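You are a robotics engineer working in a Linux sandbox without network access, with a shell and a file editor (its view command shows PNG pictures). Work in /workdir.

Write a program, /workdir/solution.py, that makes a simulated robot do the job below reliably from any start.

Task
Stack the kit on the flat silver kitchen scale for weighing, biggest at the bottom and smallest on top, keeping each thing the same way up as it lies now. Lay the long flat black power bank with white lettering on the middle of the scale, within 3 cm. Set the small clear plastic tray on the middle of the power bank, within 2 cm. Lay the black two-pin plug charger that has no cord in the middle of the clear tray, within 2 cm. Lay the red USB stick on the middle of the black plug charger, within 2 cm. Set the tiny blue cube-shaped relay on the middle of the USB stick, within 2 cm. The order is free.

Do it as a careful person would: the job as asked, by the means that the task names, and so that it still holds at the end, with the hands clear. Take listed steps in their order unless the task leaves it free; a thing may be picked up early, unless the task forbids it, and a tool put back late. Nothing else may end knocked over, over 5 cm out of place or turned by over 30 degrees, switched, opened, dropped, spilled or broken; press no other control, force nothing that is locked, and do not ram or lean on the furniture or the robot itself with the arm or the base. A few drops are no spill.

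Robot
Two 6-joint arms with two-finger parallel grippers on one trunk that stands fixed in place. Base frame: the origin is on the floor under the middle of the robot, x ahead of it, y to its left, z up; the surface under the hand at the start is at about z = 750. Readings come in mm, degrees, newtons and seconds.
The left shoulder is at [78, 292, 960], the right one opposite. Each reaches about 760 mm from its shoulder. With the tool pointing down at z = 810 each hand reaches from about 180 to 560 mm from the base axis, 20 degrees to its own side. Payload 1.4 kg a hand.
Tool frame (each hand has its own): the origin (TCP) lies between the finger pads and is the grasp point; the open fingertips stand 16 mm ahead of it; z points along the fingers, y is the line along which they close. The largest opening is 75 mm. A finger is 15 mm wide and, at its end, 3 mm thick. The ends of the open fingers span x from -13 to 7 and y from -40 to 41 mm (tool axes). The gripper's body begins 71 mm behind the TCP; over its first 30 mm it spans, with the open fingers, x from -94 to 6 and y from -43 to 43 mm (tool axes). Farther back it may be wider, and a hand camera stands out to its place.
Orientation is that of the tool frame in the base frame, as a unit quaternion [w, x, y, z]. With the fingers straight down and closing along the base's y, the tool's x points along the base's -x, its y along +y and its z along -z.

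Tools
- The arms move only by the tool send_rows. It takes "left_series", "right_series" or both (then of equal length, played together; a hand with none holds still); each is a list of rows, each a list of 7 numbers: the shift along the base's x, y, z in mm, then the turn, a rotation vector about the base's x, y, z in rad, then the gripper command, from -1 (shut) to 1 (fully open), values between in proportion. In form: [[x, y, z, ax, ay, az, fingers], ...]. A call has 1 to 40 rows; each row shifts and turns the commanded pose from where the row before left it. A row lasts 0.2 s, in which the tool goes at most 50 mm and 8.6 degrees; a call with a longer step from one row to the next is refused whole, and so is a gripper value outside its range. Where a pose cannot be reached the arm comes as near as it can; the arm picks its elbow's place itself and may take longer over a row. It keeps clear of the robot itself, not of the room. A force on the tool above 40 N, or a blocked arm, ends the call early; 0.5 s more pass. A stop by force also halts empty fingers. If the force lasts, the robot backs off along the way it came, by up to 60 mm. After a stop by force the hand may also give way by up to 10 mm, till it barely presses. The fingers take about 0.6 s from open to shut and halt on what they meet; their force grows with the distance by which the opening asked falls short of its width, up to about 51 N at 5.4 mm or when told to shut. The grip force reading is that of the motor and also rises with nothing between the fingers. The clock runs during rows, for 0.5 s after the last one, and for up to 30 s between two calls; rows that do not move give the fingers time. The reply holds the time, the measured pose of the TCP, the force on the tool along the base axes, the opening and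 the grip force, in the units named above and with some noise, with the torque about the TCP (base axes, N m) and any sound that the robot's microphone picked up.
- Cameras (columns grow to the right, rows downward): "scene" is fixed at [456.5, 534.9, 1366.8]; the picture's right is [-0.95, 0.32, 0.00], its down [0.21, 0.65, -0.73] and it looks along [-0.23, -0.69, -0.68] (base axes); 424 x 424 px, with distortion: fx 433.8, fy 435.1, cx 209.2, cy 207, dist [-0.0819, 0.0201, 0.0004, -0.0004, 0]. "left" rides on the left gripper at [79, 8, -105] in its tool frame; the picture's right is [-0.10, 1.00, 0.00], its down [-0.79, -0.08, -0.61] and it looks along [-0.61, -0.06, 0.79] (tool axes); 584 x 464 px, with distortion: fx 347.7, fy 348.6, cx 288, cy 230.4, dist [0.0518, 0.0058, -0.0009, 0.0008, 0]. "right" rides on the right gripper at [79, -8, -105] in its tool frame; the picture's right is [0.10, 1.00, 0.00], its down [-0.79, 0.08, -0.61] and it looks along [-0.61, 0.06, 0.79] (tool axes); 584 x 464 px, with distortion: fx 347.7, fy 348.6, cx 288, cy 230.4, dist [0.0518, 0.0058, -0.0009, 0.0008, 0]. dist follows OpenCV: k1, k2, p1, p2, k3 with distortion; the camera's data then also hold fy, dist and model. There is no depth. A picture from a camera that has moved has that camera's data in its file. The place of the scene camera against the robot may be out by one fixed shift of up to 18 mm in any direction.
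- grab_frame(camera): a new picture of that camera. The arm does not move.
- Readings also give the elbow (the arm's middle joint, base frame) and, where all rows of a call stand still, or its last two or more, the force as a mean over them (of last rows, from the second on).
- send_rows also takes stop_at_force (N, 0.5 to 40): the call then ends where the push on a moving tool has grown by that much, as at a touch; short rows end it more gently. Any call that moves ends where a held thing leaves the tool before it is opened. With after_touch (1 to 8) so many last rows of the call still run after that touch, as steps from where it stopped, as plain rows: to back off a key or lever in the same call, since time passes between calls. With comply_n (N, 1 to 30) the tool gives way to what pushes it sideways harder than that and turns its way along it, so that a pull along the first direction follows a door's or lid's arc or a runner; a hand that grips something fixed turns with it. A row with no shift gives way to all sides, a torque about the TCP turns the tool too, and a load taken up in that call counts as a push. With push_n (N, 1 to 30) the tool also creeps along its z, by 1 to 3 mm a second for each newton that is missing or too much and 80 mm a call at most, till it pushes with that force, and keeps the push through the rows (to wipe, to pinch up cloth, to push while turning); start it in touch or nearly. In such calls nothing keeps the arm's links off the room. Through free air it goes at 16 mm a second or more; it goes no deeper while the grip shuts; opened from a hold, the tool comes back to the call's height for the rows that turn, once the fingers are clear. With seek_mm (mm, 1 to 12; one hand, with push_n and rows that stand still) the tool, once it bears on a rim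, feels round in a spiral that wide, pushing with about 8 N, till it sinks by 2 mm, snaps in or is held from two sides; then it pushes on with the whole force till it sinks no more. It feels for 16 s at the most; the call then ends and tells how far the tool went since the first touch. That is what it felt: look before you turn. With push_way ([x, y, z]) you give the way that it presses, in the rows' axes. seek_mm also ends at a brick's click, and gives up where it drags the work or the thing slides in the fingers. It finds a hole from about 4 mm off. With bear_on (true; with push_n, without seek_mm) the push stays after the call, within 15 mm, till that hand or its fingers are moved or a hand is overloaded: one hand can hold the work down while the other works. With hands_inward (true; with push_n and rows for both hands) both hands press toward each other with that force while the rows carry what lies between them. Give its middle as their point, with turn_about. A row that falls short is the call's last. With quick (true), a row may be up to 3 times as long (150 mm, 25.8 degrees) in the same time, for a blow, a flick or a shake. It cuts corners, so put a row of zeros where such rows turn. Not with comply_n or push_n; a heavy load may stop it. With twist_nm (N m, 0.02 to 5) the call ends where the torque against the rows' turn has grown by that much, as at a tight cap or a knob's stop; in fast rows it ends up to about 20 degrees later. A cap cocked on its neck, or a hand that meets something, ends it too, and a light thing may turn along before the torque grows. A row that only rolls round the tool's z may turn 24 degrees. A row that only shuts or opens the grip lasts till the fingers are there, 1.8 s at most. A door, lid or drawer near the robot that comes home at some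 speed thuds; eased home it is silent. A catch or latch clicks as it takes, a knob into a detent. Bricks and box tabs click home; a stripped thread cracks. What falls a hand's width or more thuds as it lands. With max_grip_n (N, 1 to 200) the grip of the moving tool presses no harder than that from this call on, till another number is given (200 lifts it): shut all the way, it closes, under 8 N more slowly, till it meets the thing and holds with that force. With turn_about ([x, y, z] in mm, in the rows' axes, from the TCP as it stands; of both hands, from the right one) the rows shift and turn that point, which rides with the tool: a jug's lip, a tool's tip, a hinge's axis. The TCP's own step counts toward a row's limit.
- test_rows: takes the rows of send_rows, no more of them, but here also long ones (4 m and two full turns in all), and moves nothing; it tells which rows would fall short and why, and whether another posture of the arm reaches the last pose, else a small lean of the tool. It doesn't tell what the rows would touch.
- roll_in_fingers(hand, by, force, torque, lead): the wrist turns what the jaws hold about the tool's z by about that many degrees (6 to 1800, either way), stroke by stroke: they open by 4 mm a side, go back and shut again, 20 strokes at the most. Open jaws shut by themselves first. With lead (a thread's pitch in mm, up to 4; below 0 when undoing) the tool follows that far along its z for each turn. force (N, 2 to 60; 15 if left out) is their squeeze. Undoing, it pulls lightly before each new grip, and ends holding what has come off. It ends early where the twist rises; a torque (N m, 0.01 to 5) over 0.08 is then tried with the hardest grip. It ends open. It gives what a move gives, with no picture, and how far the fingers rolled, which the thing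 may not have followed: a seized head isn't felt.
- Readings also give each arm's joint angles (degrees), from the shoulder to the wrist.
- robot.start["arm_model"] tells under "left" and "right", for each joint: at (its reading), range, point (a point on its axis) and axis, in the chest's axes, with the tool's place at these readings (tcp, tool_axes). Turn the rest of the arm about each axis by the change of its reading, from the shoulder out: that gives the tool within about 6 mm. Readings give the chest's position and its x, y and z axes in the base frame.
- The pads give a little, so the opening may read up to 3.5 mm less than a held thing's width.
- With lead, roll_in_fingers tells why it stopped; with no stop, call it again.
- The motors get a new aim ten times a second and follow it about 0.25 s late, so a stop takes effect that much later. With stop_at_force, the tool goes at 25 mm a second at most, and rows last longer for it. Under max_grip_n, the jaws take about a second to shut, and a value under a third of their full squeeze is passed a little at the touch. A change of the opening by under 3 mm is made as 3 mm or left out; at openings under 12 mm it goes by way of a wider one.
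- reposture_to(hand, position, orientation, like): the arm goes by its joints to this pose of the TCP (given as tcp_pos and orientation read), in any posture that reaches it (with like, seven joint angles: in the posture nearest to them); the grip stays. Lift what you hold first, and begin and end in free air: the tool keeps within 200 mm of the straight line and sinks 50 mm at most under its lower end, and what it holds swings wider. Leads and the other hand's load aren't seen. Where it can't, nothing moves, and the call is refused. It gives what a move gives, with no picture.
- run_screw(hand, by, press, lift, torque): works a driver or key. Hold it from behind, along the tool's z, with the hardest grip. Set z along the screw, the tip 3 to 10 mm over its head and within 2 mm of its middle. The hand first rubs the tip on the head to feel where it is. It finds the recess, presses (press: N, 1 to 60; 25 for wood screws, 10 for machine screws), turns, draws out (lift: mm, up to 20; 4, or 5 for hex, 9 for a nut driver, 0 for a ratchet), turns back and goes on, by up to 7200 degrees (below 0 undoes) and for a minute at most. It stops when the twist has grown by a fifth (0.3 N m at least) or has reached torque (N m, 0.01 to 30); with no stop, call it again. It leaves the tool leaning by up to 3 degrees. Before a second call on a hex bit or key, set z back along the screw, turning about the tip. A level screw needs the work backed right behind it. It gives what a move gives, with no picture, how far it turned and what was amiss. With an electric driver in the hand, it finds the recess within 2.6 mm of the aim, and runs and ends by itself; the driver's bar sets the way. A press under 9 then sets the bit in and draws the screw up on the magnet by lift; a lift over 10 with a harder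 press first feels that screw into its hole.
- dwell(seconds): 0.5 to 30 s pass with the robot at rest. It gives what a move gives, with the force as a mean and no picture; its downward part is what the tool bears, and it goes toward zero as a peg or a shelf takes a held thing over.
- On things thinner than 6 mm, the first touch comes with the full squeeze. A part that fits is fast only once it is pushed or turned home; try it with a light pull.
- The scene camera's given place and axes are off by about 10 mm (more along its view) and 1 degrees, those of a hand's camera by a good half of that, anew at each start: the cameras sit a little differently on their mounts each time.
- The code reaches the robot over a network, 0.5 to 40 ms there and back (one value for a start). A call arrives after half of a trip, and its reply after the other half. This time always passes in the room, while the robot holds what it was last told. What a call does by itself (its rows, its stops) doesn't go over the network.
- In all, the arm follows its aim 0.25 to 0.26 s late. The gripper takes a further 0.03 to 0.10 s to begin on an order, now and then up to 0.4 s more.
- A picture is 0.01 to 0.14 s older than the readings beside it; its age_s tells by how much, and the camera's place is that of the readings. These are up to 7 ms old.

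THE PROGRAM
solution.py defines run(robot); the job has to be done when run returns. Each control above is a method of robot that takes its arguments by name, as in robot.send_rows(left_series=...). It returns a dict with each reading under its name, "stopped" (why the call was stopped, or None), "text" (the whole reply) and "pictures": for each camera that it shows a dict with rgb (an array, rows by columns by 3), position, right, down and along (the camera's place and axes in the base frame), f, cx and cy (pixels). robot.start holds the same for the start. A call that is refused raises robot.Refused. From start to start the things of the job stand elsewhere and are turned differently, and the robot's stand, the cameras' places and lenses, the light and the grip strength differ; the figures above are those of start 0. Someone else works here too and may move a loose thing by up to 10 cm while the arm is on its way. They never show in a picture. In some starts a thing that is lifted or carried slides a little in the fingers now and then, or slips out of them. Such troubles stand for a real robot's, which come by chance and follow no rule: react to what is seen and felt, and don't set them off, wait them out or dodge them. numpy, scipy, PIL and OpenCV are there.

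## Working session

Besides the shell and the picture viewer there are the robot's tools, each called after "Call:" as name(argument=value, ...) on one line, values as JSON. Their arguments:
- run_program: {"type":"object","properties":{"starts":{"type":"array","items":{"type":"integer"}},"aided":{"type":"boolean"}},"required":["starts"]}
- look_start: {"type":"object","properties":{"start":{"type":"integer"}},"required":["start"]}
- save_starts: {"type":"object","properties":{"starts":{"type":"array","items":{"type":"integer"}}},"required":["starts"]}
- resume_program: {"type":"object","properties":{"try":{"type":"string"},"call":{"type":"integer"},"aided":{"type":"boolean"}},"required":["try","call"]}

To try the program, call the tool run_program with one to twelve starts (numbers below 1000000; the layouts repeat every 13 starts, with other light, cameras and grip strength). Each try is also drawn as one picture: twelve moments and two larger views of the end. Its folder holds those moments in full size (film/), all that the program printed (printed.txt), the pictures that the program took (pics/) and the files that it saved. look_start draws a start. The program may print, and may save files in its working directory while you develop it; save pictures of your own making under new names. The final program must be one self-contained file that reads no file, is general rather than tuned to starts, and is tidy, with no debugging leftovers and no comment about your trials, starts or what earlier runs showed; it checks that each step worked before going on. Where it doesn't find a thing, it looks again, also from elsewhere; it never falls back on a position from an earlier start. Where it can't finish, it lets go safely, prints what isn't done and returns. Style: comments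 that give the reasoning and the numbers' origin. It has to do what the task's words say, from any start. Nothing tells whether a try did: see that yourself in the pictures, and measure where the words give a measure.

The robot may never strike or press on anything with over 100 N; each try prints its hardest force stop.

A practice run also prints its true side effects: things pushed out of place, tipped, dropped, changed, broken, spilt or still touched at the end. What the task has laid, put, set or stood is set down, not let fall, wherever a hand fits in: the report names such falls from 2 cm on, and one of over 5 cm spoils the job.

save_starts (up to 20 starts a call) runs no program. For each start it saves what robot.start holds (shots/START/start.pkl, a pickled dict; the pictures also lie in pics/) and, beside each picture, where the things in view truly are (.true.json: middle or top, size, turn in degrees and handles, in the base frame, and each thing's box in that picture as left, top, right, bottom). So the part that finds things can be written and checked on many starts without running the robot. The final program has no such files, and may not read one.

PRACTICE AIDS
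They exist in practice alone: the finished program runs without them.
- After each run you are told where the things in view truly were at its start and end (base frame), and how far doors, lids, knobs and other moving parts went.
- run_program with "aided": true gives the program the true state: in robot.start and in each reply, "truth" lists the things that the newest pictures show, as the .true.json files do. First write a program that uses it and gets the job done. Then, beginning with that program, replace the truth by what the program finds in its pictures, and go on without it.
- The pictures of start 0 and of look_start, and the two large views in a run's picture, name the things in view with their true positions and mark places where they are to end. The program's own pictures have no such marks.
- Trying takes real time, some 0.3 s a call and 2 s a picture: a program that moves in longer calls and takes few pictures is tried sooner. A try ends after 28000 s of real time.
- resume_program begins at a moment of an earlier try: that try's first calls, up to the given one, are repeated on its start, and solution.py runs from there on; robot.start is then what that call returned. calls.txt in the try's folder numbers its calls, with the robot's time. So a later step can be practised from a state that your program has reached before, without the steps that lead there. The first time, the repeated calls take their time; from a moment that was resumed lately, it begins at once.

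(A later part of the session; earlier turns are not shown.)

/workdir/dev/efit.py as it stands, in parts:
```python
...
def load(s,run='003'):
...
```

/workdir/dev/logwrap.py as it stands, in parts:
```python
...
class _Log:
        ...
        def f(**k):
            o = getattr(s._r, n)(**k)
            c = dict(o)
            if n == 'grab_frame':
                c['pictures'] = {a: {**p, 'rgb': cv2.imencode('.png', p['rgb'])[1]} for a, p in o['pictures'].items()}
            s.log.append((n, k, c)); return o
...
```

```bash
cd /workdir && ls && ls src dev runs && cat src/00_head.py src/10_kin.py src/50_arm.py
```

```text
dev
pics
runs
shots
solution.py
src
start0
view
dev:
base_probe.py
cal.pkl
cal2.pkl
camerr.py
common.py
efit.py
finger.pkl
kin.py
logwrap.py
montage.py
overview.py
shape_p.pkl
shapes_dev.py
sm.py
survey_probe.py
t1.py
t10.py
t2.py
t3.py
t4.py
t5.py
t6.py
t7.py
t8.py
t9.py

runs:
002_start0
003_start0
003_start1
003_start8
003_start9
004_start1
006_start15
006_start17
006_start19
006_start20
006_start21
006_start22
006_start23
006_start24
006_start25
006_start26
006_start29
006_start31

src:
00_head.py
10_kin.py
50_arm.py
"""Stack the kit on the kitchen scale: power bank, clear tray, charger, USB stick, relay.

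The arms' readings are off by millimetres and degrees, so the program fits the outlines of the
things, and of its own fingers, in every picture. One filter holds the things' places together
with the errors of both arms and of all cameras. Things are stacked from the bottom up. What no
single arm can bring to the scale is passed on by way of a free spot on the desk.

Lengths are in mm. Angles are in degrees unless they are rotation vectors. Poses are 4 x 4 matrices.
"""
import itertools
import math
from dataclasses import dataclass

import cv2
import numpy as np

DESK = 750.0
HANDS = ("left", "right")


class Trouble(Exception):
    """A step did not work; the text says which."""


# ---------------------------------------------------------------- poses

def pose(shift=(0, 0, 0), turn=(0, 0, 0)):
    """The pose with this place and this rotation vector (degrees)."""
    T = np.eye(4)
    T[:3, :3] = cv2.Rodrigues(np.radians(np.asarray(turn, float)))[0]
    T[:3, 3] = shift
    return T


def turn_between(A, B):
    """The rotation vector (degrees, outer axes) that turns pose A to pose B."""
    return np.degrees(cv2.Rodrigues(B[:3, :3] @ A[:3, :3].T)[0].ravel())


def nudged(T, change):
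    """T turned about its own origin by change[:3] and shifted by change[3:], in the outer axes."""
    out = pose(turn=change[:3]) @ T
    out[:3, 3] = T[:3, 3] + change[3:]
    return out


def shifted(T, shift):
    return pose(shift) @ T


def raised(T, height):
    return shifted(T, (0, 0, height))


def apply(T, points):
    return np.asarray(points) @ T[:3, :3].T + T[:3, 3]


def yaw_of(T):
    return math.degrees(math.atan2(T[1, 0], T[0, 0]))


def level_pose(x, y, z, yaw):
    return pose((x, y, z), (0, 0, yaw))


def hand_turn(yaw, tilt=0.0, lean=0.0):
    """Fingers down with the camera behind them, looking along yaw. A tilt swings the fingertips
    forward, away from the camera; a lean swings them to the left."""
    return (pose(turn=(0, 0, yaw)) @ pose(turn=(lean, 0, 0)) @ pose(turn=(0, -tilt, 0))
            @ np.diag([-1.0, 1.0, -1.0, 1.0]))


inverse = np.linalg.inv


# ---------------------------------------------------------------- the arms' geometry

# From robot.start["arm_model"]: each of the six joints as its place in the link before it and its
# axis. Angles count from an arm that stands straight up, alike for both arms.
ARM_FOOT = {"left": (60.0, 300.0, 960.0), "right": (60.0, -300.0, 960.0)}
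LINKS = (((0, 0, 0), 2), ((20, 0, 0), 1), ((0, 0, 264), 1), ((-60, 0, 245), 1), ((0, 0, 74), 0),
         ((0, 0, 0), 2))
WRIST_TO_TCP = (43.6, 0.0, 166.4)
# The joints' ranges, less a few degrees for corrections. The elbow is straight at 13.8 degrees.
JOINT_LOW = np.array([-120, -80, 30, -84, -80, -114])
JOINT_HIGH = np.array([120, 112, 168, 84, 80, 114])


def link_poses(hand, joints):
    """The poses of the six joints and, last, of the tool."""
    T, out = pose(ARM_FOOT[hand]), []
    for (shift, axis), angle in zip(LINKS, joints):
        T = T @ pose(shift, np.eye(3)[axis] * angle)
        out.append(T)
    return out + [T @ pose(WRIST_TO_TCP)]


def joints_for(hand, T):
    """The joint angles for a tool pose, elbow up. Beyond reach, the elbow comes out straight."""
    wrist = T[:3, 3] - T[:3, :3] @ WRIST_TO_TCP - ARM_FOOT[hand]
    swing = math.atan2(wrist[1], wrist[0])
    outward = np.array([math.cos(swing), math.sin(swing), 0.0])
    across = np.array([-outward[1], outward[0], 0.0])
    x_axis, y_axis, z_axis = T[:3, :3].T
    pitch = math.atan2(z_axis @ outward, z_axis[2]) % (2 * math.pi)
    upper, fore, crank = 264.0, math.hypot(60, 245), math.atan2(60, 245)
    far = wrist @ outward - 20 - 74 * math.sin(pitch)
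    high = wrist[2] - 74 * math.cos(pitch)
    bend = math.acos(np.clip((far ** 2 + high ** 2 - upper ** 2 - fore ** 2) / (2 * upper * fore), -1, 1))
    shoulder = math.atan2(far, high) - math.atan2(fore * math.sin(bend), upper + fore * math.cos(bend))
    hinge = outward * math.cos(pitch) - np.array([0, 0, math.sin(pitch)])
    return np.degrees([swing, shoulder, bend + crank, pitch - shoulder - bend - crank,
                       -math.asin(z_axis @ across), math.atan2(-(y_axis @ hinge), x_axis @ hinge)])


def within_range(joints):
    return bool(np.all((joints >= JOINT_LOW) & (joints <= JOINT_HIGH)))


def read_pose(reply, hand):
    w, *v = reply[hand + "_orientation"]
    size = np.linalg.norm(v)
    return pose(reply[hand + "_tcp_pos"], np.array(v) / size * math.degrees(2 * math.atan2(size, w)))


# ---------------------------------------------------------------- moving an arm

FULL_OPEN = 75.0
# How far friction leaves each joint behind its command, degrees (measured).
FRICTION = np.array([0.22, 0.58, 0.42, 0.30, 0.35, 0.28])


class Arm:
    """Drives one arm by its read joint angles and makes up for the friction in them."""

    def __init__(self, robot, hand):
        self.robot, self.hand = robot, hand
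        self.reply = robot.start
        self.opening = FULL_OPEN
        self.command = self.joints
        self.way = np.zeros(6)      # the direction in which each joint went last
        self.droop = np.zeros(6)    # what each joint needs on top of its friction, learnt on the way

    @property
    def joints(self):
        return joints_for(self.hand, read_pose(self.reply, self.hand))

    @property
    def width(self):
        return self.reply[self.hand + "_grip_width"]

    def _send(self, commands, still, **options):
        """Send joint commands as rows, then some rows at rest."""
        grip = 2 * self.opening / FULL_OPEN - 1
        poses = [link_poses(self.hand, q)[-1] for q in [self.command, *commands]]
        rows = [[*(B - A)[:3, 3], *np.radians(turn_between(A, B)), grip] for A, B in zip(poses, poses[1:])]
        rows = np.array(rows + [[0] * 6 + [grip]] * still, float).tolist()
        for first in range(0, len(rows), 40):
            self.reply = self.robot.send_rows(**{self.hand + "_series": rows[first:first + 40]}, **options)
            why = self.reply["stopped"] or ("out of reach" in self.reply["text"] and "out of reach")
            if why:
                self.command, self.way = self.joints, np.zeros(6)
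                raise Trouble(f"the {self.hand} arm stopped: {why}")
        if commands:
            self.command = commands[-1]

    def follow(self, path, speed):
        """Go through these joint angles, easing in and out, at no more than speed mm a row."""
        path = np.array([self.joints, *path])
        poses = [link_poses(self.hand, q)[-1] for q in path]
        # One degree of turn counts as 5 mm, so that 35 mm a row stay under the 8.6 degrees allowed.
        legs = [max(np.linalg.norm((B - A)[:3, 3]), 5 * np.linalg.norm(turn_between(A, B)), 1e-3)
                for A, B in zip(poses, poses[1:])]
        along = np.r_[0, np.cumsum(legs)]
        count = max(2, math.ceil(along[-1] / speed) + 2)
        pace = np.minimum(np.minimum(np.arange(count) + 1, count - np.arange(count)) / 3, 1)
        stations = np.r_[0, np.cumsum(pace)] / pace.sum() * along[-1]
        wanted = np.array([np.interp(stations, along, path[:, j]) for j in range(6)]).T
        commands, lead = [], self.command - path[0]
        for before, q in zip(wanted, wanted[1:]):
            # A joint that goes on as before keeps the lead it has; one that turns back needs the
            # lead on its other side.
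            turned = (np.abs(q - before) > 0.02) & (np.sign(q - before) != self.way)
            self.way = np.where(turned, np.sign(q - before), self.way)
            aim = np.where(turned, self.droop + FRICTION * self.way, lead)
            lead = aim
            commands.append(q + lead)
        self._send(commands, 1)
        went = np.abs(wanted[-1] - wanted[-3]) > 0.3
        self.droop += 0.4 * went * (self.command - self.joints - FRICTION * self.way - self.droop)

    def set_opening(self, opening, force=200):
        self.opening = float(np.clip(opening, 0, FULL_OPEN))
        self._send([], 3, max_grip_n=force)
```

```bash
cd /workdir && cat dev/survey_probe.py dev/logwrap.py dev/common.py dev/shapes_dev.py dev/efit.py
```

```text
PARK={'left':(210,360,1030,0,10),'right':(210,-400,1030,0,10)}
SURVEY={'left':[(310,370,995,15,0),(340,200,990,-15,0),(380,200,990,-70,10),(380,130,990,55,10)],
'right':[(320,-330,990,0,0),(350,-130,990,20,5),(390,-150,990,80,10),(370,-100,990,-55,10)]}
def run(robot):
    A={h:Arm(robot,h) for h in HANDS}
    def go(h,s):
        q=joints_for(h,shifted(hand_turn(*s[3:]),s[:3])); a=A[h]; q0=a.joints
        a.follow([q0+(q-q0)*t for t in np.linspace(.1,1,10)],30)
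    for h in HANDS:
        T=read_pose(robot.start,h)
        if T[2,3]<990:
            q=joints_for(h,shifted(hand_turn(0,15),(T[0,3],T[1,3],1000))); q0=A[h].joints; A[h].follow([q0+(q-q0)*t for t in np.linspace(.1,1,10)],30)
        go(h,PARK[h])
    robot.grab_frame(camera='scene')
    for h in HANDS:
        for s in SURVEY[h]: go(h,s); robot.grab_frame(camera=h)
        go(h,PARK[h])


# ---- development only
import pickle as _pickle, time as _time, traceback as _tb
_run = run
class _Log:
    def __init__(s, r):
        s._r = r; s.start = r.start; s.Refused = r.Refused; s.log = [('start', {}, r.start)]
    def __getattr__(s, n):
        def f(**k):
            o = getattr(s._r, n)(**k)
            c = dict(o)
            if n == 'grab_frame':
                c['pictures'] = {a: {**p, 'rgb': cv2.imencode('.png', p['rgb'])[1]} for a, p in o['pictures'].items()}
            s.log.append((n, k, c)); return o
        return f
def run(robot):
    global _LOG
    _LOG = L = _Log(robot); t = _time.process_time()
    try: _run(L)
    finally:
        _pickle.dump(L.log, open('log.pkl', 'wb'))
        _pickle.dump(globals().get('_NOTES'), open('notes.pkl', 'wb'))
import pickle, json, numpy as np, cv2
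from scipy.spatial.transform import Rotation as Rot
from scipy.optimize import least_squares
np.set_printoptions(precision=2,suppress=True,linewidth=160)
def camR(p): 
    R=np.array([p['right'],p['down'],p['along']],float).T
    u,_,v=np.linalg.svd(R); return u@v
def proj(p,R,c,X):
    q=(X-c)@R
    x=q[:,0]/q[:,2]; y=q[:,1]/q[:,2]; r2=x*x+y*y
    k1,k2,p1,p2,k3=p['dist']
    k=1+k1*r2+k2*r2*r2
    return np.c_[p['f']*(x*k+2*p1*x*y+p2*(r2+2*x*x))+p['cx'],p['fy']*(y*k+p1*(r2+2*y*y)+2*p2*x*y)+p['cy']]
def corners(t):
    s=np.array(t['size'])/2
    g=np.array([[a,b,c] for a in(-1,1) for b in(-1,1) for c in(-1,1)])*s
    return Rot.from_euler('z',t['yaw'],degrees=True).apply(g)+t['centre']
def truecam(p,things,prior=0.02):
    R0=camR(p); c0=np.array(p['position'],float)
    H,W=p['rgb'].shape[:2]
    ts=[t for t in things if 'size' in t and 'box' in t and t['tilt']<3 and t['name'] not in('wide clear box','wide clear box lid')]
    def res(v):
        R=Rot.from_rotvec(np.radians(v[:3])).as_matrix()@R0; out=[]
        for t in ts:
            u=proj(p,R,c0+v[3:],corners(t)); b=np.r_[u.min(0),u.max(0)]
            ok=(np.array(t['box'])>2)&(np.array(t['box'])<[W-3,H-3,W-3,H-3])
            out+=list((b-t['box'])[ok])
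        return np.r_[out,v*prior]
    r=least_squares(res,np.zeros(6),loss='soft_l1')
    return r.x,np.sqrt(np.mean(r.fun[:-6]**2)) if len(r.fun)>6 else 99,len(ts)
def quat(q): return Rot.from_quat([q[1],q[2],q[3],q[0]]).as_matrix()
from common import *
def rbox(x0,x1,y0,y1,z0,z1,rc,re,n=5,m=3):
    P=[]
    for zc,sg in((z0+re,-1),(z1-re,1)):
        for e in np.linspace(0,np.pi/2,m+1):
            r=rc-re+re*np.cos(e); z=zc+sg*re*np.sin(e)
            for k,(cx,cy) in enumerate([(x1-rc,y1-rc),(x0+rc,y1-rc),(x0+rc,y0+rc),(x1-rc,y0+rc)]):
                a=np.linspace(0,np.pi/2,n+1)+k*np.pi/2
                P.append(np.c_[cx+r*np.cos(a),cy+r*np.sin(a),np.full(n+1,z)])
    return np.vstack(P)
P0=dict(pb_rc=6,pb_re=4,sc_rc=18,sc_re=2,sc_z0=8,sc_in=8,tr_rc=3,tr_in=0.0,ch_x=12,ch_rc=5,ch_re=4,ch_py=9.5,us_x=16,us_rc=3,us_re=3,us_pw=6,us_pz=2.2,re_w=7.75,re_h=15.5,re_l=9.5,off=0,grow=0,us_h=9,us_w=9,pb_w=34,pb_h=16,ch_w=18,ch_h=24,tr_h=24,tr_w=25,tr_l=42.5)
def shapes(p):
    return {'power bank':rbox(-p['pb_w'],p['pb_w'],-70,70,0,p['pb_h'],p['pb_rc'],p['pb_re']),
    'kitchen scale':np.vstack([rbox(-85,85,-110,110,p['sc_z0'],18,p['sc_rc'],p['sc_re']),rbox(-85+p['sc_in'],85-p['sc_in'],-110+p['sc_in'],110-p['sc_in'],0,10,p['sc_rc'],1)]),
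    'small clear tray':np.vstack([rbox(-p['tr_l'],p['tr_l'],-p['tr_w'],p['tr_w'],p['tr_h']-1,p['tr_h'],p['tr_rc'],0.3),rbox(-p['tr_l']+p['tr_in'],p['tr_l']-p['tr_in'],-p['tr_w']+p['tr_in'],p['tr_w']-p['tr_in'],0,2,p['tr_rc'],0.5)]),
    'plug charger':np.vstack([rbox(-31,p['ch_x'],-p['ch_w'],p['ch_w'],0,p['ch_h'],p['ch_rc'],p['ch_re']),rbox(0,31,-p['ch_py']-2,p['ch_py']+2,10,14,2,2)]),
    'usb stick':np.vstack([rbox(-29,p['us_x'],-p['us_w'],p['us_w'],0,p['us_h'],p['us_rc'],p['us_re']),rbox(0,29,-p['us_pw'],p['us_pw'],4.5-p['us_pz'],4.5+p['us_pz'],.2,.2)]),
    'relay':rbox(-p['re_l'],p['re_l'],-p['re_w'],p['re_w'],0,p['re_h'],.3,.3,1,1)}
def place(V,t): return Rot.from_euler('z',t['yaw'],degrees=True).apply(V)+[t['centre'][0],t['centre'][1],t['foot_top_z'][0]]
def frames(path):
    L=pickle.load(open(path,'rb')); last=L[0][2]; out=[]
    for i,(n,k,o) in enumerate(L):
        if 'left_tcp_pos' in o: last=o
        if n=='grab_frame':
            c=k['camera']; out.append(dict(cam=c,p=o['pictures'][c],truth=o.get('truth'),read=last,i=i))
    return out
def boxres(f,S,v,p):
    R=Rot.from_rotvec(np.radians(v[:3])).as_matrix()@camR(f['p']); c=np.array(f['p']['position'])+v[3:]
    H,W=f['p']['rgb'].shape[:2]; out=[]
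    for t in f['truth']:
        if t['name'] in S and 'box' in t:
            bx=np.array(t['box'])
            if (bx[:2]<3).any() or bx[2]>W-4 or bx[3]>H-4: continue
            u=proj(f['p'],R,c,place(S[t['name']],t)); b=np.r_[u.min(0)-p['grow'],u.max(0)+p['grow']]+p['off']
            out+=list(b-bx)
    return np.array(out)
def fitcam(f,S,p,v0=None):
    r=least_squares(lambda v:np.r_[boxres(f,S,v,p),v*0.003],np.zeros(6) if v0 is None else v0,loss='soft_l1')
    return r
def startframes(ss):
    F=[]
    for s in ss:
        d=pickle.load(open(f'/workdir/shots/{s}/start.pkl','rb'))
        for c in('scene','left','right'):
            F.append(dict(cam=c,p=d['pictures'][c],truth=json.load(open(f'/workdir/shots/{s}/pics/000_{c}.true.json'))['things'],read=d,s=s))
    return F
from shapes_dev import *
Q0=dict(pb_rc=7,pb_re=3.5,pb_h=16,pb_w=34,pb_l=70,sc_rc=19,sc_re=2.5,sc_z0=9,sc_w=85,sc_l=110,tr_rc=4,tr_h=24,tr_w=25,tr_l=42.5,tr_in=0.,ch_x=12,ch_x0=-31,ch_rc=5.5,ch_re=4,ch_w=18,ch_h=24,us_x=16,us_x0=-29,us_rc=3.5,us_re=3,us_w=9,us_h=9,re_w=7.75,re_h=15.5,re_l=9.5)
def bodies(p):
    return {'power bank':rbox(-p['pb_w'],p['pb_w'],-p['pb_l'],p['pb_l'],0,p['pb_h'],p['pb_rc'],p['pb_re']),
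    'kitchen scale':rbox(-p['sc_w'],p['sc_w'],-p['sc_l'],p['sc_l'],p['sc_z0'],18,p['sc_rc'],p['sc_re']),
    'small clear tray':np.vstack([rbox(-p['tr_l'],p['tr_l'],-p['tr_w'],p['tr_w'],p['tr_h']-1,p['tr_h'],p['tr_rc'],0.3,5,1),rbox(-p['tr_l']+p['tr_in'],p['tr_l']-p['tr_in'],-p['tr_w']+p['tr_in'],p['tr_w']-p['tr_in'],0,2,p['tr_rc'],0.5,5,1)]),
    'plug charger':rbox(p['ch_x0'],p['ch_x'],-p['ch_w'],p['ch_w'],0,p['ch_h'],p['ch_rc'],p['ch_re']),
    'usb stick':rbox(p['us_x0'],p['us_x'],-p['us_w'],p['us_w'],0,p['us_h'],p['us_rc'],p['us_re']),
    'relay':rbox(-p['re_l'],p['re_l'],-p['re_w'],p['re_w'],0,p['re_h'],.3,.3,1,1)}
def outline(p,R,c,X,step=5):
    q=(X-c)@R
    if q[:,2].min()<20: return None
    n=q[:,:2]/q[:,2:]
    if abs(n).min(0).max()>1.3 and (np.sign(n).std(0)==0).all(): return None
    idx=cv2.convexHull(n.astype(np.float32),returnPoints=False)[:,0]
    idx=np.r_[idx,idx[0]]; s=np.r_[0,np.cumsum(np.linalg.norm(np.diff(n[idx],axis=0),axis=1))]*p['f']
    m=int(np.clip(s[-1]/step,16,160)); t=(np.arange(m)+.5)*s[-1]/m
    k=np.searchsorted(s,t)-1; a=(t-s[k])/(s[k+1]-s[k])
    i0,i1=idx[k],idx[k+1]
    a=a*q[i0,2]/(a*q[i0,2]+(1-a)*q[i1,2])
    P=X[i0]*(1-a[:,None])+X[i1]*a[:,None]
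    d=X[i1]-X[i0]; d/=np.linalg.norm(d,axis=1)[:,None]
    u=proj(p,R,c,P); tg=proj(p,R,c,P+0.1*d)-u; tg/=np.linalg.norm(tg,axis=1)[:,None]
    ok=(abs((P-c)@R[:,:2]/((P-c)@R[:,2:]))<1.2).all(1)
    return P[ok],u[ok],np.c_[tg[:,1],-tg[:,0]][ok],(i0[ok],i1[ok],a[ok])
def sample(im,u):
    sh=u.shape[:-1]; u=u.reshape(-1,sh[-1],2).astype(np.float32)
    return cv2.remap(im,u,None,cv2.INTER_LINEAR,borderMode=cv2.BORDER_REPLICATE).reshape(sh+im.shape[2:])
def gripmask(F):
    # pixels that stay dark in every open-finger frame
    A=np.array([f['p']['rgb'].max(2) for f in F]); m=(np.percentile(A,60,axis=0)<62).astype(np.uint8)
    m[:180]=0
    return cv2.dilate(cv2.morphologyEx(m,cv2.MORPH_OPEN,np.ones((3,3))),np.ones((15,15)))
W={'power bank':[-1,0,0.35],'kitchen scale':None,'small clear tray':[-.6,0,1],'plug charger':[-1,0,.35],'usb stick':[.4,-1,0],'relay':[-1,0,.8]}
def edges(f,name,u,nrm,k):
    im=f['im']; o=np.arange(-k-1,k+1.1,0.5); tg=np.c_[-nrm[:,1],nrm[:,0]]
    pr=sum(sample(im,u[:,None]+nrm[:,None]*o[None,:,None]+tg[:,None]*j) for j in(-1.5,0,1.5))/3
    g=pr[:,:-2]-pr[:,2:]; o=o[1:-1]
    s=np.linalg.norm(g,axis=2) if W[name] is None else g@np.array(W[name])
    j=np.argmax((s*np.exp(-.5*(o/k)**2))[:,1:-1],1)+1; r=np.arange(len(u))
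    a,b,c=s[r,j-1],s[r,j],s[r,j+1]
    off=o[j]+0.5*np.clip(0.5*(a-c)/np.minimum(a-2*b+c,-1e-6),-1,1)
    H,Wd=im.shape[:2]
    ok=(u>k+2).all(1)&(u[:,0]<Wd-k-3)&(u[:,1]<H-k-3)&(b>=a)&(b>=c)&(b>1.5)
    if f.get('mask') is not None: ok&=sample(f['mask'],u[:,None])[:,0]==0
    return off,ok
def pose(f,v): return Rot.from_rotvec(np.radians(v[:3])).as_matrix()@camR(f['p']),np.array(f['p']['position'])+v[3:]
def things(f,B): return [(t['name'],place(B[t['name']],t)) for t in f['T'] if t['name'] in B]
def coarse(f,B,v0):
    im=cv2.GaussianBlur(f['im'],(0,0),2); best=None
    R,c=pose(f,v0); O=[]
    for n,X in things(f,B):
        o=outline(f['p'],R,c,X,9)
        if o and n not in('kitchen scale',) and len(o[0]): O.append((n,o))
    H,Wd=im.shape[:2]; cen=np.array([f['p']['cx'],f['p']['cy']])
    G=np.array([[a,b,e] for a in np.arange(-7,7.1,.6) for b in np.arange(-7,7.1,.6) for e in np.arange(-6,6.1,1.5)])
    Rs=Rot.from_rotvec(np.radians(G)).as_matrix(); tot=0
    for n,(P,u,nr,_) in O:
        q=np.einsum('gij,nj->gni',Rs,(P-c)@R).reshape(-1,3)
        uu=proj(f['p'],np.eye(3),0,q).reshape(len(G),-1,2)
        d=(sample(im,uu-3*nr)-sample(im,uu+3*nr))@np.array(W[n])
        ok=(uu>3).all(2)&(uu[...,0]<Wd-4)&(uu[...,1]<H-4)
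        if f.get('mask') is not None: ok&=sample(f['mask'],uu)==0
        tot=tot+(np.tanh(d/(5 if 'tray' in n else 20))*ok).sum(1)/np.sqrt(len(P))
    Rn=R@Rs[np.argmax(tot)].T
    return np.r_[np.degrees(Rot.from_matrix(Rn@camR(f['p']).T).as_rotvec()),v0[3:]]
def refine(f,B,v,ks=(14,10,7,5,3,3,2),skip=('kitchen scale',)):
    for k in ks:
        R,c=pose(f,v); C=[]
        for n,X in things(f,B):
            if n in skip: continue
            o=outline(f['p'],R,c,X)
            if o is None or len(o[0])<3: continue
            off,ok=edges(f,n,o[1],o[2],k)
            if ok.sum()>5: C.append((n,o[0][ok],(o[1]+o[2]*off[:,None])[ok],o[2][ok],[a[ok] for a in o[3]]))
        if not C: return v,99,0,C
        P,U,N=[np.vstack([x[i] for x in C]) for i in(1,2,3)]
        res=lambda v:np.r_[((proj(f['p'],*pose(f,v),P)-U)*N).sum(1),v*[.05,.05,.05,.02,.02,.02]]
        r=least_squares(res,v,loss='cauchy',f_scale=max(k/4,.6),max_nfev=12); v=r.x
    f['cov']=np.linalg.inv(r.jac.T@r.jac)
    return v,np.median(abs(r.fun[:-6])),len(C),C
def load(s,run='003'):
    F=frames(f'/workdir/runs/{run}_start{s}/log.pkl'); T={}
    for f in F:
        for t in f['truth']: T[t['name']]=t
    for h in('left','right'):
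        G=[f for f in F if f['cam']==h and f['read'][h+'_grip_width']>70]; m=gripmask(G)
        for f in G: f['mask']=m; f['use']=1
    for f in F: f['T']=list(T.values()); f['s']=s; f['im']=cv2.GaussianBlur(f['p']['rgb'].astype(np.float32),(0,0),.7)
    return F
```

```bash
cd /workdir && cat dev/t5.py dev/t7.py dev/kin.py && ls runs/006_start15 runs/006_start15/pics && cat shots/15/pics/000_scene.true.json | head -c 2500
```

```text
from efit import *
import sys
F=pickle.load(open('cal.pkl','rb'))
for f in F: f['im']=cv2.GaussianBlur(f['p']['rgb'].astype(np.float32),(0,0),.7)
def chain(f):
    h=f['cam']; m=pickle.load(open(f"/workdir/shots/{f['s']}/start.pkl",'rb'))['arm_model'][h]
    q=np.radians(np.array(f['read'][h+'_joint angles'])-m['at']); R=np.eye(3); t=np.array([0,0,960.]); A=[]
    for i in(0,1,3,4,5,6):
        a=np.array(m['axis'][i]); a/=np.linalg.norm(a); p=np.array(m['point'][i])
        A.append((R@a,R@p+t)); r=Rot.from_rotvec(a*q[i]).as_matrix(); t=t+R@(p-r@p); R=R@r
    return A
def basis(f):
    # columns: twist (deg, mm at camera) for each error source
    c=np.array(f['p']['position']); A=chain(f); h=f['cam']; R=quat(f['read'][h+'_orientation']); cols=[]
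    tw=lambda a,p:np.r_[a,np.cross(np.radians(a),c-p)]
    for a in np.eye(3): cols.append(tw(a,A[0][1]))      #0-2 base rot
    for a in np.eye(3): cols.append(np.r_[0,0,0,a])     #3-5 base shift
    for a,p in A: cols.append(tw(a,p))                  #6-11 joint offsets
    for a in R.T: cols.append(tw(a,c))                  #12-14 mount rot
    for a in R.T: cols.append(np.r_[0,0,0,a])           #15-17 mount shift
    tcp=np.array(f['read'][h+'_tcp_pos'])
    ms=[(1.2,(A[1][1]+A[2][1])/2,1),(1.0,(A[2][1]+A[3][1])/2,2),(.45,A[3][1],2),(.4,A[4][1],3),(.9,(A[5][1]*.6+tcp*.4),5)]
    for j in(1,2,3,4):                                  #18-21 sag
        a,p=A[j]; tq=sum(m*np.cross((x-p)/1000,[0,0,-9.81])@a for m,x,l in ms if l>=j)
        cols.append(tw(a,p)*tq/ (8 if j==1 else 5 if j==2 else 1))
    u=A[2][1]-A[1][1]; cols.append(np.r_[0,0,0,u/264]); u=A[3][1]-A[2][1]; cols.append(np.r_[0,0,0,u/252]) #22,23 link lengths
    return np.array(cols).T
for f in F: f['G']=basis(f)
PRI=np.array([2,2,2,5,5,5]+[2]*6+[.7]*3+[4]*3+[1,1,1,1,2,2.])
groups=sorted({(f['s'],f['cam']) for f in F}); q=dict(Q0); keys=list(q); NS=len(keys); NP=len(PRI)
th={}
for g in groups:
    G=[f for f in F if (f['s'],f['cam'])==g and f['n']>=3 and f['e']<.4]
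    A=np.vstack([f['G']*np.array([3,3,3,1,1,1])[:,None] for f in G]); b=np.concatenate([f['v']*[3,3,3,1,1,1] for f in G])
    th[g]=least_squares(lambda x:np.r_[A@x-b,x/PRI],np.zeros(NP),loss='soft_l1').x
for f in F: f['v']=f['G']@th[f['s'],f['cam']]
sig=np.array([.15,.15,.15,.7,.7,.7])
for it,k in enumerate((8,5,3,3,2,2)):
    B=bodies(q); dB=[bodies({**q,kk:q[kk]+.02}) for kk in keys]
    N=NS+NP*len(groups); H=np.zeros((N,N)); g=np.zeros(N); stats={}
    for f in F:
        R,c=pose(f,f['v']); rows=[]
        for t in f['T']:
            n=t['name']
            if n not in B or (n=='kitchen scale' and it<2): continue
            o=outline(f['p'],R,c,place(B[n],t))
            if o is None or len(o[0])<3: continue
            off,ok=edges(f,n,o[1],o[2],k)
            if ok.sum()<5: continue
            P,u,nr=o[0][ok],o[1][ok],o[2][ok]; i0,i1,a=[x[ok] for x in o[3]]
            J=np.array([((proj(f['p'],*pose(f,f['v']+np.eye(6)[j]*1e-3),P)-u)*nr).sum(1)/1e-3 for j in range(6)]).T
            K=np.zeros((len(P),NS))
            for j,b in enumerate(dB):
                if b[n] is not B[n] and not np.array_equal(b[n],B[n]):
                    X=place(b[n],t); K[:,j]=((proj(f['p'],R,c,X[i0]*(1-a[:,None])+X[i1]*a[:,None])-u)*nr).sum(1)/.02
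            e=off[ok]; w=1/np.sqrt(1+(e/max(.5,k/4))**2)*.7
            rows.append((J*w[:,None],K*w[:,None],e*w)); stats.setdefault(n,[]).extend(e)
        f['rows']=None
        if not rows: continue
        J,K,e=[np.concatenate([r[i] for r in rows]) for i in range(3)]
        gi=groups.index((f['s'],f['cam'])); x=th[groups[gi]]
        d0=f['G']@x-f['v']; A=np.zeros((len(e),N)); A[:,:NS]=K; A[:,NS+gi*NP:NS+gi*NP+NP]=J@f['G']; e=e-J@d0
        M=np.linalg.inv(J.T@J+np.diag(1/sig**2)); JA=J.T@A
        H+=A.T@A-JA.T@M@JA; g+=A.T@e-JA.T@M@(J.T@e); f['rows']=(J,A,e,M,gi)
    x=np.r_[[q[kk]-Q0[kk] for kk in keys],np.concatenate([th[gg] for gg in groups])]; pr=np.r_[np.ones(NS)*1,np.tile(PRI,len(groups))]
    d=np.linalg.solve(H+np.diag(1/pr**2),g-x/pr**2)
    for j,kk in enumerate(keys): q[kk]+=d[j]
    for gi,gg in enumerate(groups): th[gg]=th[gg]+d[NS+gi*NP:NS+gi*NP+NP]
    for f in F:
        f['dv']=np.zeros(6)
        if f['rows']: J,A,e,M,gi=f['rows']; f['dv']=M@(J.T@(e-A@d)); f['info']=J.T@J
        f['v']=f['G']@th[f['s'],f['cam']]+f['dv']
    print(it,{n[:8]:(round(np.median(e),2),round(np.median(np.abs(e)),2)) for n,e in stats.items()},'dv',np.std([f['dv'] for f in F],0))
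print({k:round(float(v),1) for k,v in q.items()})
np.set_printoptions(precision=1,linewidth=200)
for gg in groups: x=th[gg]; print(gg,x[:3],x[3:6],x[6:12],x[12:15],x[15:18],x[18:22],x[22:])
for f in F: del f['im'],f['rows']
pickle.dump((F,th,q),open('cal2.pkl','wb'))
from efit import *
_,th,_=pickle.load(open('cal2.pkl','rb'))
def nominal(f):
    h=f['cam']; R=quat(f['read'][h+'_orientation']); t=np.array(f['read'][h+'_tcp_pos'])
    return R.T@camR(f['p']),(np.array(f['p']['position'])-t)@R
F=[f for f in startframes(range(20)) if f['cam']!='scene']
for h in('left','right'):
    N=[nominal(f) for f in F if f['cam']==h]; print(h,np.mean([n[1] for n in N],0),np.std([n[1] for n in N],0),np.round(np.mean([n[0] for n in N],0),4).tolist())
    NOM=globals().setdefault('NOM',{}); NOM[h]=(Rot.from_matrix([n[0] for n in N]).mean().as_matrix(),np.mean([n[1] for n in N],0))
OWN={(f["s"],f["cam"]):nominal(f) for f in F}
for s in(0,1,8,9):
    for f in frames(f'../runs/003_start{s}/log.pkl')[-9:-1]: f['s']=s; F.append(f)
R,c=NOM['right']; p=F[1]['p']; c=c+th[0,'right'][15:18]
def tri(a,b):
    return least_squares(lambda X:np.r_[proj(p,R,c,X[None]+[0,37.5,0])[0]-a,proj(p,R,c,X[None])[0]-b],[0,0,0.]).x
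V=np.array([tri((536,381),(374,368)),tri((520,351),(369,341)),tri((412,246),(299,234)),tri((378,200),(286,192)),tri((372,199.5),(282,191.5))])
def onplane(u,y):
    d=R@np.r_[(np.array(u)-[p['cx'],p['cy']])/p['f'],1]; return c+d*(y-c[1])/d[1]-[0,y,0]
V=np.vstack([V,onplane((366.5,221),37.5),onplane((368,400),37.5)]); print(V)
def pts(V,w):
    P=[];D=[]
    for sg in(1,-1):
        X=(V+[0,w/2,0])*[1,sg,1]
        for i,n,a,b in((1,16,.25,.97),(2,10,.08,.92),(3,2,.3,.7),(4,5,.2,.85),(5,22,.02,.6)):
            if w<20 and i>=4: continue
            t=np.linspace(a,b,n)[:,None]; P.append(X[i]*(1-t)+X[i+1]*t); D.append(np.tile(-sg*(X[i+1]-X[i])/np.linalg.norm(X[i+1]-X[i]),(n,1)))
    return np.vstack(P),np.vstack(D)
def cam(f,m): R,c=OWN[f["s"],f["cam"]]; return Rot.from_rotvec(np.radians(m[:3])).as_matrix()@R,c+m[3:]
def ol(f,m,V):
    P,D=pts(V,f['read'][f['cam']+'_grip_width']); R,c=cam(f,m); u=proj(f['p'],R,c,P); t=proj(f['p'],R,c,P+.1*D)-u; t/=np.linalg.norm(t,axis=1)[:,None]
    return P,u,np.c_[t[:,1],-t[:,0]]
W['finger']=[-1,-.3,0]
M={}
for f in F:
    f['im']=cv2.GaussianBlur(f['p']['rgb'].astype(np.float32),(0,0),.7); g=(f['s'],f['cam'])
    if g not in M:
        P,u,n=ol(f,np.zeros(6),V); R,c=cam(f,np.zeros(6)); G=np.mgrid[-18:19:1.5,-18:19:1.5,-18:19:3].reshape(3,-1).T@R.T
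        uu=proj(f['p'],R,c,(P[None]-G[:,None]).reshape(-1,3)).reshape(len(G),-1,2); im=cv2.GaussianBlur(f['im'][...,0],(0,0),1.5)
        sc=np.tanh((sample(im,uu+3*n)-sample(im,uu-3*n))/25).mean(1); M[g]=np.r_[0,0,0,G[sc.argmax()]]
gs=sorted(M); V0=V.copy()
for k in(8,5,3,2,2):
    H=np.zeros((21+6*len(gs),)*2); b=np.zeros(len(H)); E=[]
    for f in F:
        g=(f['s'],f['cam']); m=M[g]; P,u,n=ol(f,m,V); off,ok=edges(f,'finger',u,n,k); A=np.zeros((len(u),len(H))); gi=21+6*gs.index(g)
        for j in range(6): A[:,gi+j]=((ol(f,m+np.eye(6)[j]*.01,V)[1]-u)*n).sum(1)/.01
        for j in range(21): A[:,j]=((ol(f,m,V+np.eye(21)[j].reshape(7,3)*.01)[1]-u)*n).sum(1)/.01
        w=ok/np.sqrt(1+(off/max(.4,k/4))**2); A*=w[:,None]; H+=A.T@A; b+=A.T@(off*w); E+=list(off[ok]); f['e']=np.median(abs(off[ok]))
    x=np.r_[(V-V0).ravel(),np.concatenate([M[g] for g in gs])]; pr=np.r_[np.ones(21)*3,np.tile([.4,.4,.4,5,5,5],len(gs))]
    d=np.linalg.solve(H+np.diag(1/pr**2),b-x/pr**2); V=V+d[:21].reshape(7,3)
    for i,g in enumerate(gs): M[g]=M[g]+d[21+6*i:27+6*i]
    print(k,np.median(np.abs(E)),max(f['e'] for f in F))
print(V); A=np.array(list(M.values())); print(A.mean(0),A.std(0))
for g in th: print(g,M[g],th[g][12:18])
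pickle.dump((V,M,NOM),open('finger.pkl','wb'))
o=[]
for f in (F[0],F[3],F[16],F[-3]):
    a=cv2.resize((255*(f['p']['rgb'][150:]/255.)**.5).astype(np.uint8),None,fx=1.4,fy=1.4)
    for u in ol(f,M[f['s'],f['cam']],V)[1]: cv2.circle(a,(int(u[0]*1.4+.7),int((u[1]-150)*1.4+.7)),1,(0,255,0),-1)
    o.append(a)
cv2.imwrite('../view/a.png',np.vstack([np.hstack(o[:2]),np.hstack(o[2:])])[:,:,::-1])
def ik(h,p,R):
    s=1 if h=='left' else -1
    W=np.asarray(p,float)-R@[43.6,0,166.4]-[60,300*s,960]
    phi=math.atan2(W[1],W[0]); r=np.array([math.cos(phi),math.sin(phi),0]); n=np.array([-r[1],r[0],0])
    z=R[:,2]; psi=math.atan2(z@r,z[2])%(2*math.pi)
    a=math.hypot(W[0],W[1])-20-74*math.sin(psi); b=W[2]-74*math.cos(psi)
    d=math.hypot(a,b); c=(d*d-264**2-252.3**2)/(2*264*252.3)
    if abs(c)>1: return None
    e=math.acos(c); q2=math.atan2(a,b)-math.atan2(252.3*math.sin(e),264+252.3*math.cos(e))
    q4=e+math.radians(13.76); q5=psi-q2-q4
    a6=np.cross(z,n); a6/=np.linalg.norm(a6)
    q6=math.pi/2+s*math.asin(z@n)
    q7=s*math.atan2(-(R[:,1]@a6),-(R[:,0]@a6))
    return np.degrees([-s*phi,q2,q4,q5,q6,q7])
LO=np.array([-148,-88,25,-88,2,-118]);HI=np.array([173,118,175,88,178,118])
def reach(h,p,R,m=3):
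    q=ik(h,p,R); return q is not None and (q>LO+m).all() and (q<HI-m).all()
runs/006_start15:
calls.txt
film
film.png
log.pkl
notes.pkl
pics
printed.txt
solution.py

runs/006_start15/pics:
000_left.json
000_left.png
000_right.json
000_right.png
000_scene.json
000_scene.png
006_scene.json
006_scene.png
008_left.json
008_left.png
010_left.json
010_left.png
013_left.json
013_left.png
016_left.json
016_left.png
020_right.json
020_right.png
022_right.json
022_right.png
025_right.json
025_right.png
028_right.json
028_right.png
{"time_s": 0.0, "things": [{"name": "power bank", "centre": [529.0, 56.0, 758.0], "size": [68.0, 140.0, 16.0], "yaw": -90.0, "tilt": 0, "foot_top_z": [750.0, 766.0], "box": [248, 204, 316, 244]}, {"name": "kitchen scale", "centre": [447.0, -156.0, 759.0], "size": [170.0, 220.0, 18.0], "yaw": -41.0, "tilt": 0, "foot_top_z": [750.0, 768.0], "box": [147, 234, 274, 330]}, {"name": "small clear tray", "centre": [488.0, 214.0, 762.0], "size": [85.0, 50.0, 24.0], "yaw": -90.0, "tilt": 0, "foot_top_z": [750.0, 774.0], "box": [271, 162, 301, 192]}, {"name": "plug charger", "centre": [371.0, 106.0, 762.0], "size": [62.0, 36.0, 24.0], "yaw": -90.0, "tilt": 0, "foot_top_z": [750.0, 774.0], "box": [217, 178, 238, 199]}, {"name": "usb stick", "centre": [403.0, 270.0, 754.0], "size": [58.0, 18.0, 9.0], "yaw": -90.0, "tilt": 0, "foot_top_z": [750.0, 759.0], "box": [257, 152, 269, 166]}, {"name": "relay", "centre": [427.0, 424.0, 758.0], "size": [19.0, 16.0, 16.0], "yaw": -88.0, "tilt": 0, "foot_top_z": [750.0, 765.0], "box": [285, 127, 292, 136]}, {"name": "kitchen scale tare button", "centre": [433.0, -257.0, 769.0], "handles": [[433.0, -257.0, 771.0]], "moves": "slides", "axis": [0.0, 0.0, -1.0], "now": -0.0, "shut_open": [0.0, 2.0], "box": [171, 309, 181, 318]}, {"name":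 "wide clear box lid", "centre": [475.0, 581.0, 928.0], "size": [262.0, 150.0, 69.0], "yaw": -89.0, "tilt": 0, "foot_top_z": [893.0, 962.0], "box": [301, 29, 364, 73]}, {"name": "wide clear box", "centre": [475.0, 581.0, 850.0], "size": [262.0, 150.0, 200.0], "yaw": -89.0, "tilt": 0, "foot_top_z": [750.0, 950.0], "box": [283, 41, 363, 139]}, {"name": "circuit board", "centre": [655.0, -445.0, 762.0], "size": [90.0, 60.0, 24.0], "yaw": -86.0, "tilt": 0, "foot_top_z": [750.0, 774.0]}, {"name": "keypad double zero key", "centre": [644.0, 352.0, 770.0], "moves": "slides", "axis": [0.0, 0.0, -1.0], "now": -0.0, "shut_open": [0.0, 3.0], "box": [356, 157, 363, 164]}, {"name": "keypad dot key", "centre": [644.0, 371.0, 770.0], "moves": "slides", "axis": [0.0, 0.0, -1.0], "now": -0.0, "shut_open": [0.0, 3.0], "box": [358, 153, 365, 160]}, {"name": "keypad zero key", "centre": [644.0, 400.0, 770.0], "moves": "slides", "axis": [0.0, 0.0, -1.0], "now": -0.0, "shut_open": [0.0, 3.0], "box": [358, 146, 368, 155]}, {"name": "forward arrow key", "centre": [643.0, 433.0, 770.0], "moves": "slides", "axis": [0.0, 0.0, -1.0], "now": -0.0, "shut_open": [0.0, 3.0], "box": [362, 141, 368, 147]}, {"name": "keypad ok key", "cen
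```

```bash
cd /workdir && cat > dev/sheet.py <<'EOF'
import pickle,sys,cv2,numpy as np
def logframes(path):
    L=pickle.load(open(path,'rb')); last=L[0][2]; out=[]
    for i,(n,k,o) in enumerate(L):
        if 'left_tcp_pos' in o: last=o
        if n=='grab_frame':
            c=k['camera']; p=dict(o['pictures'][c])
            if p['rgb'].ndim<3: p['rgb']=cv2.imdecode(p['rgb'],1)
            out.append(dict(cam=c,p=p,truth=o.get('truth'),read=last,i=i))
    return L,out
def sheet(ims,cols,path,w=584,h=464):
    T=[]
    for im in ims:
        s=min(w/im.shape[1],h/im.shape[0]); a=cv2.resize(im,None,fx=s,fy=s,interpolation=cv2.INTER_AREA if s<1 else cv2.INTER_CUBIC); t=np.zeros((h,w,3),np.uint8); t[:a.shape[0],:a.shape[1]]=a[:h,:w]; T.append(t)
    while len(T)%cols: T.append(np.zeros_like(T[0]))
    cv2.imwrite(path,np.vstack([np.hstack(T[i:i+cols]) for i in range(0,len(T),cols)])[...,::-1])
if __name__=='__main__':
    L,F=logframes(sys.argv[1]+'/log.pkl'); sheet([f['p']['rgb'] for f in F],3,'/workdir/view/s.png')
EOF
python dev/sheet.py runs/006_start15
```

```text
(no output)
```

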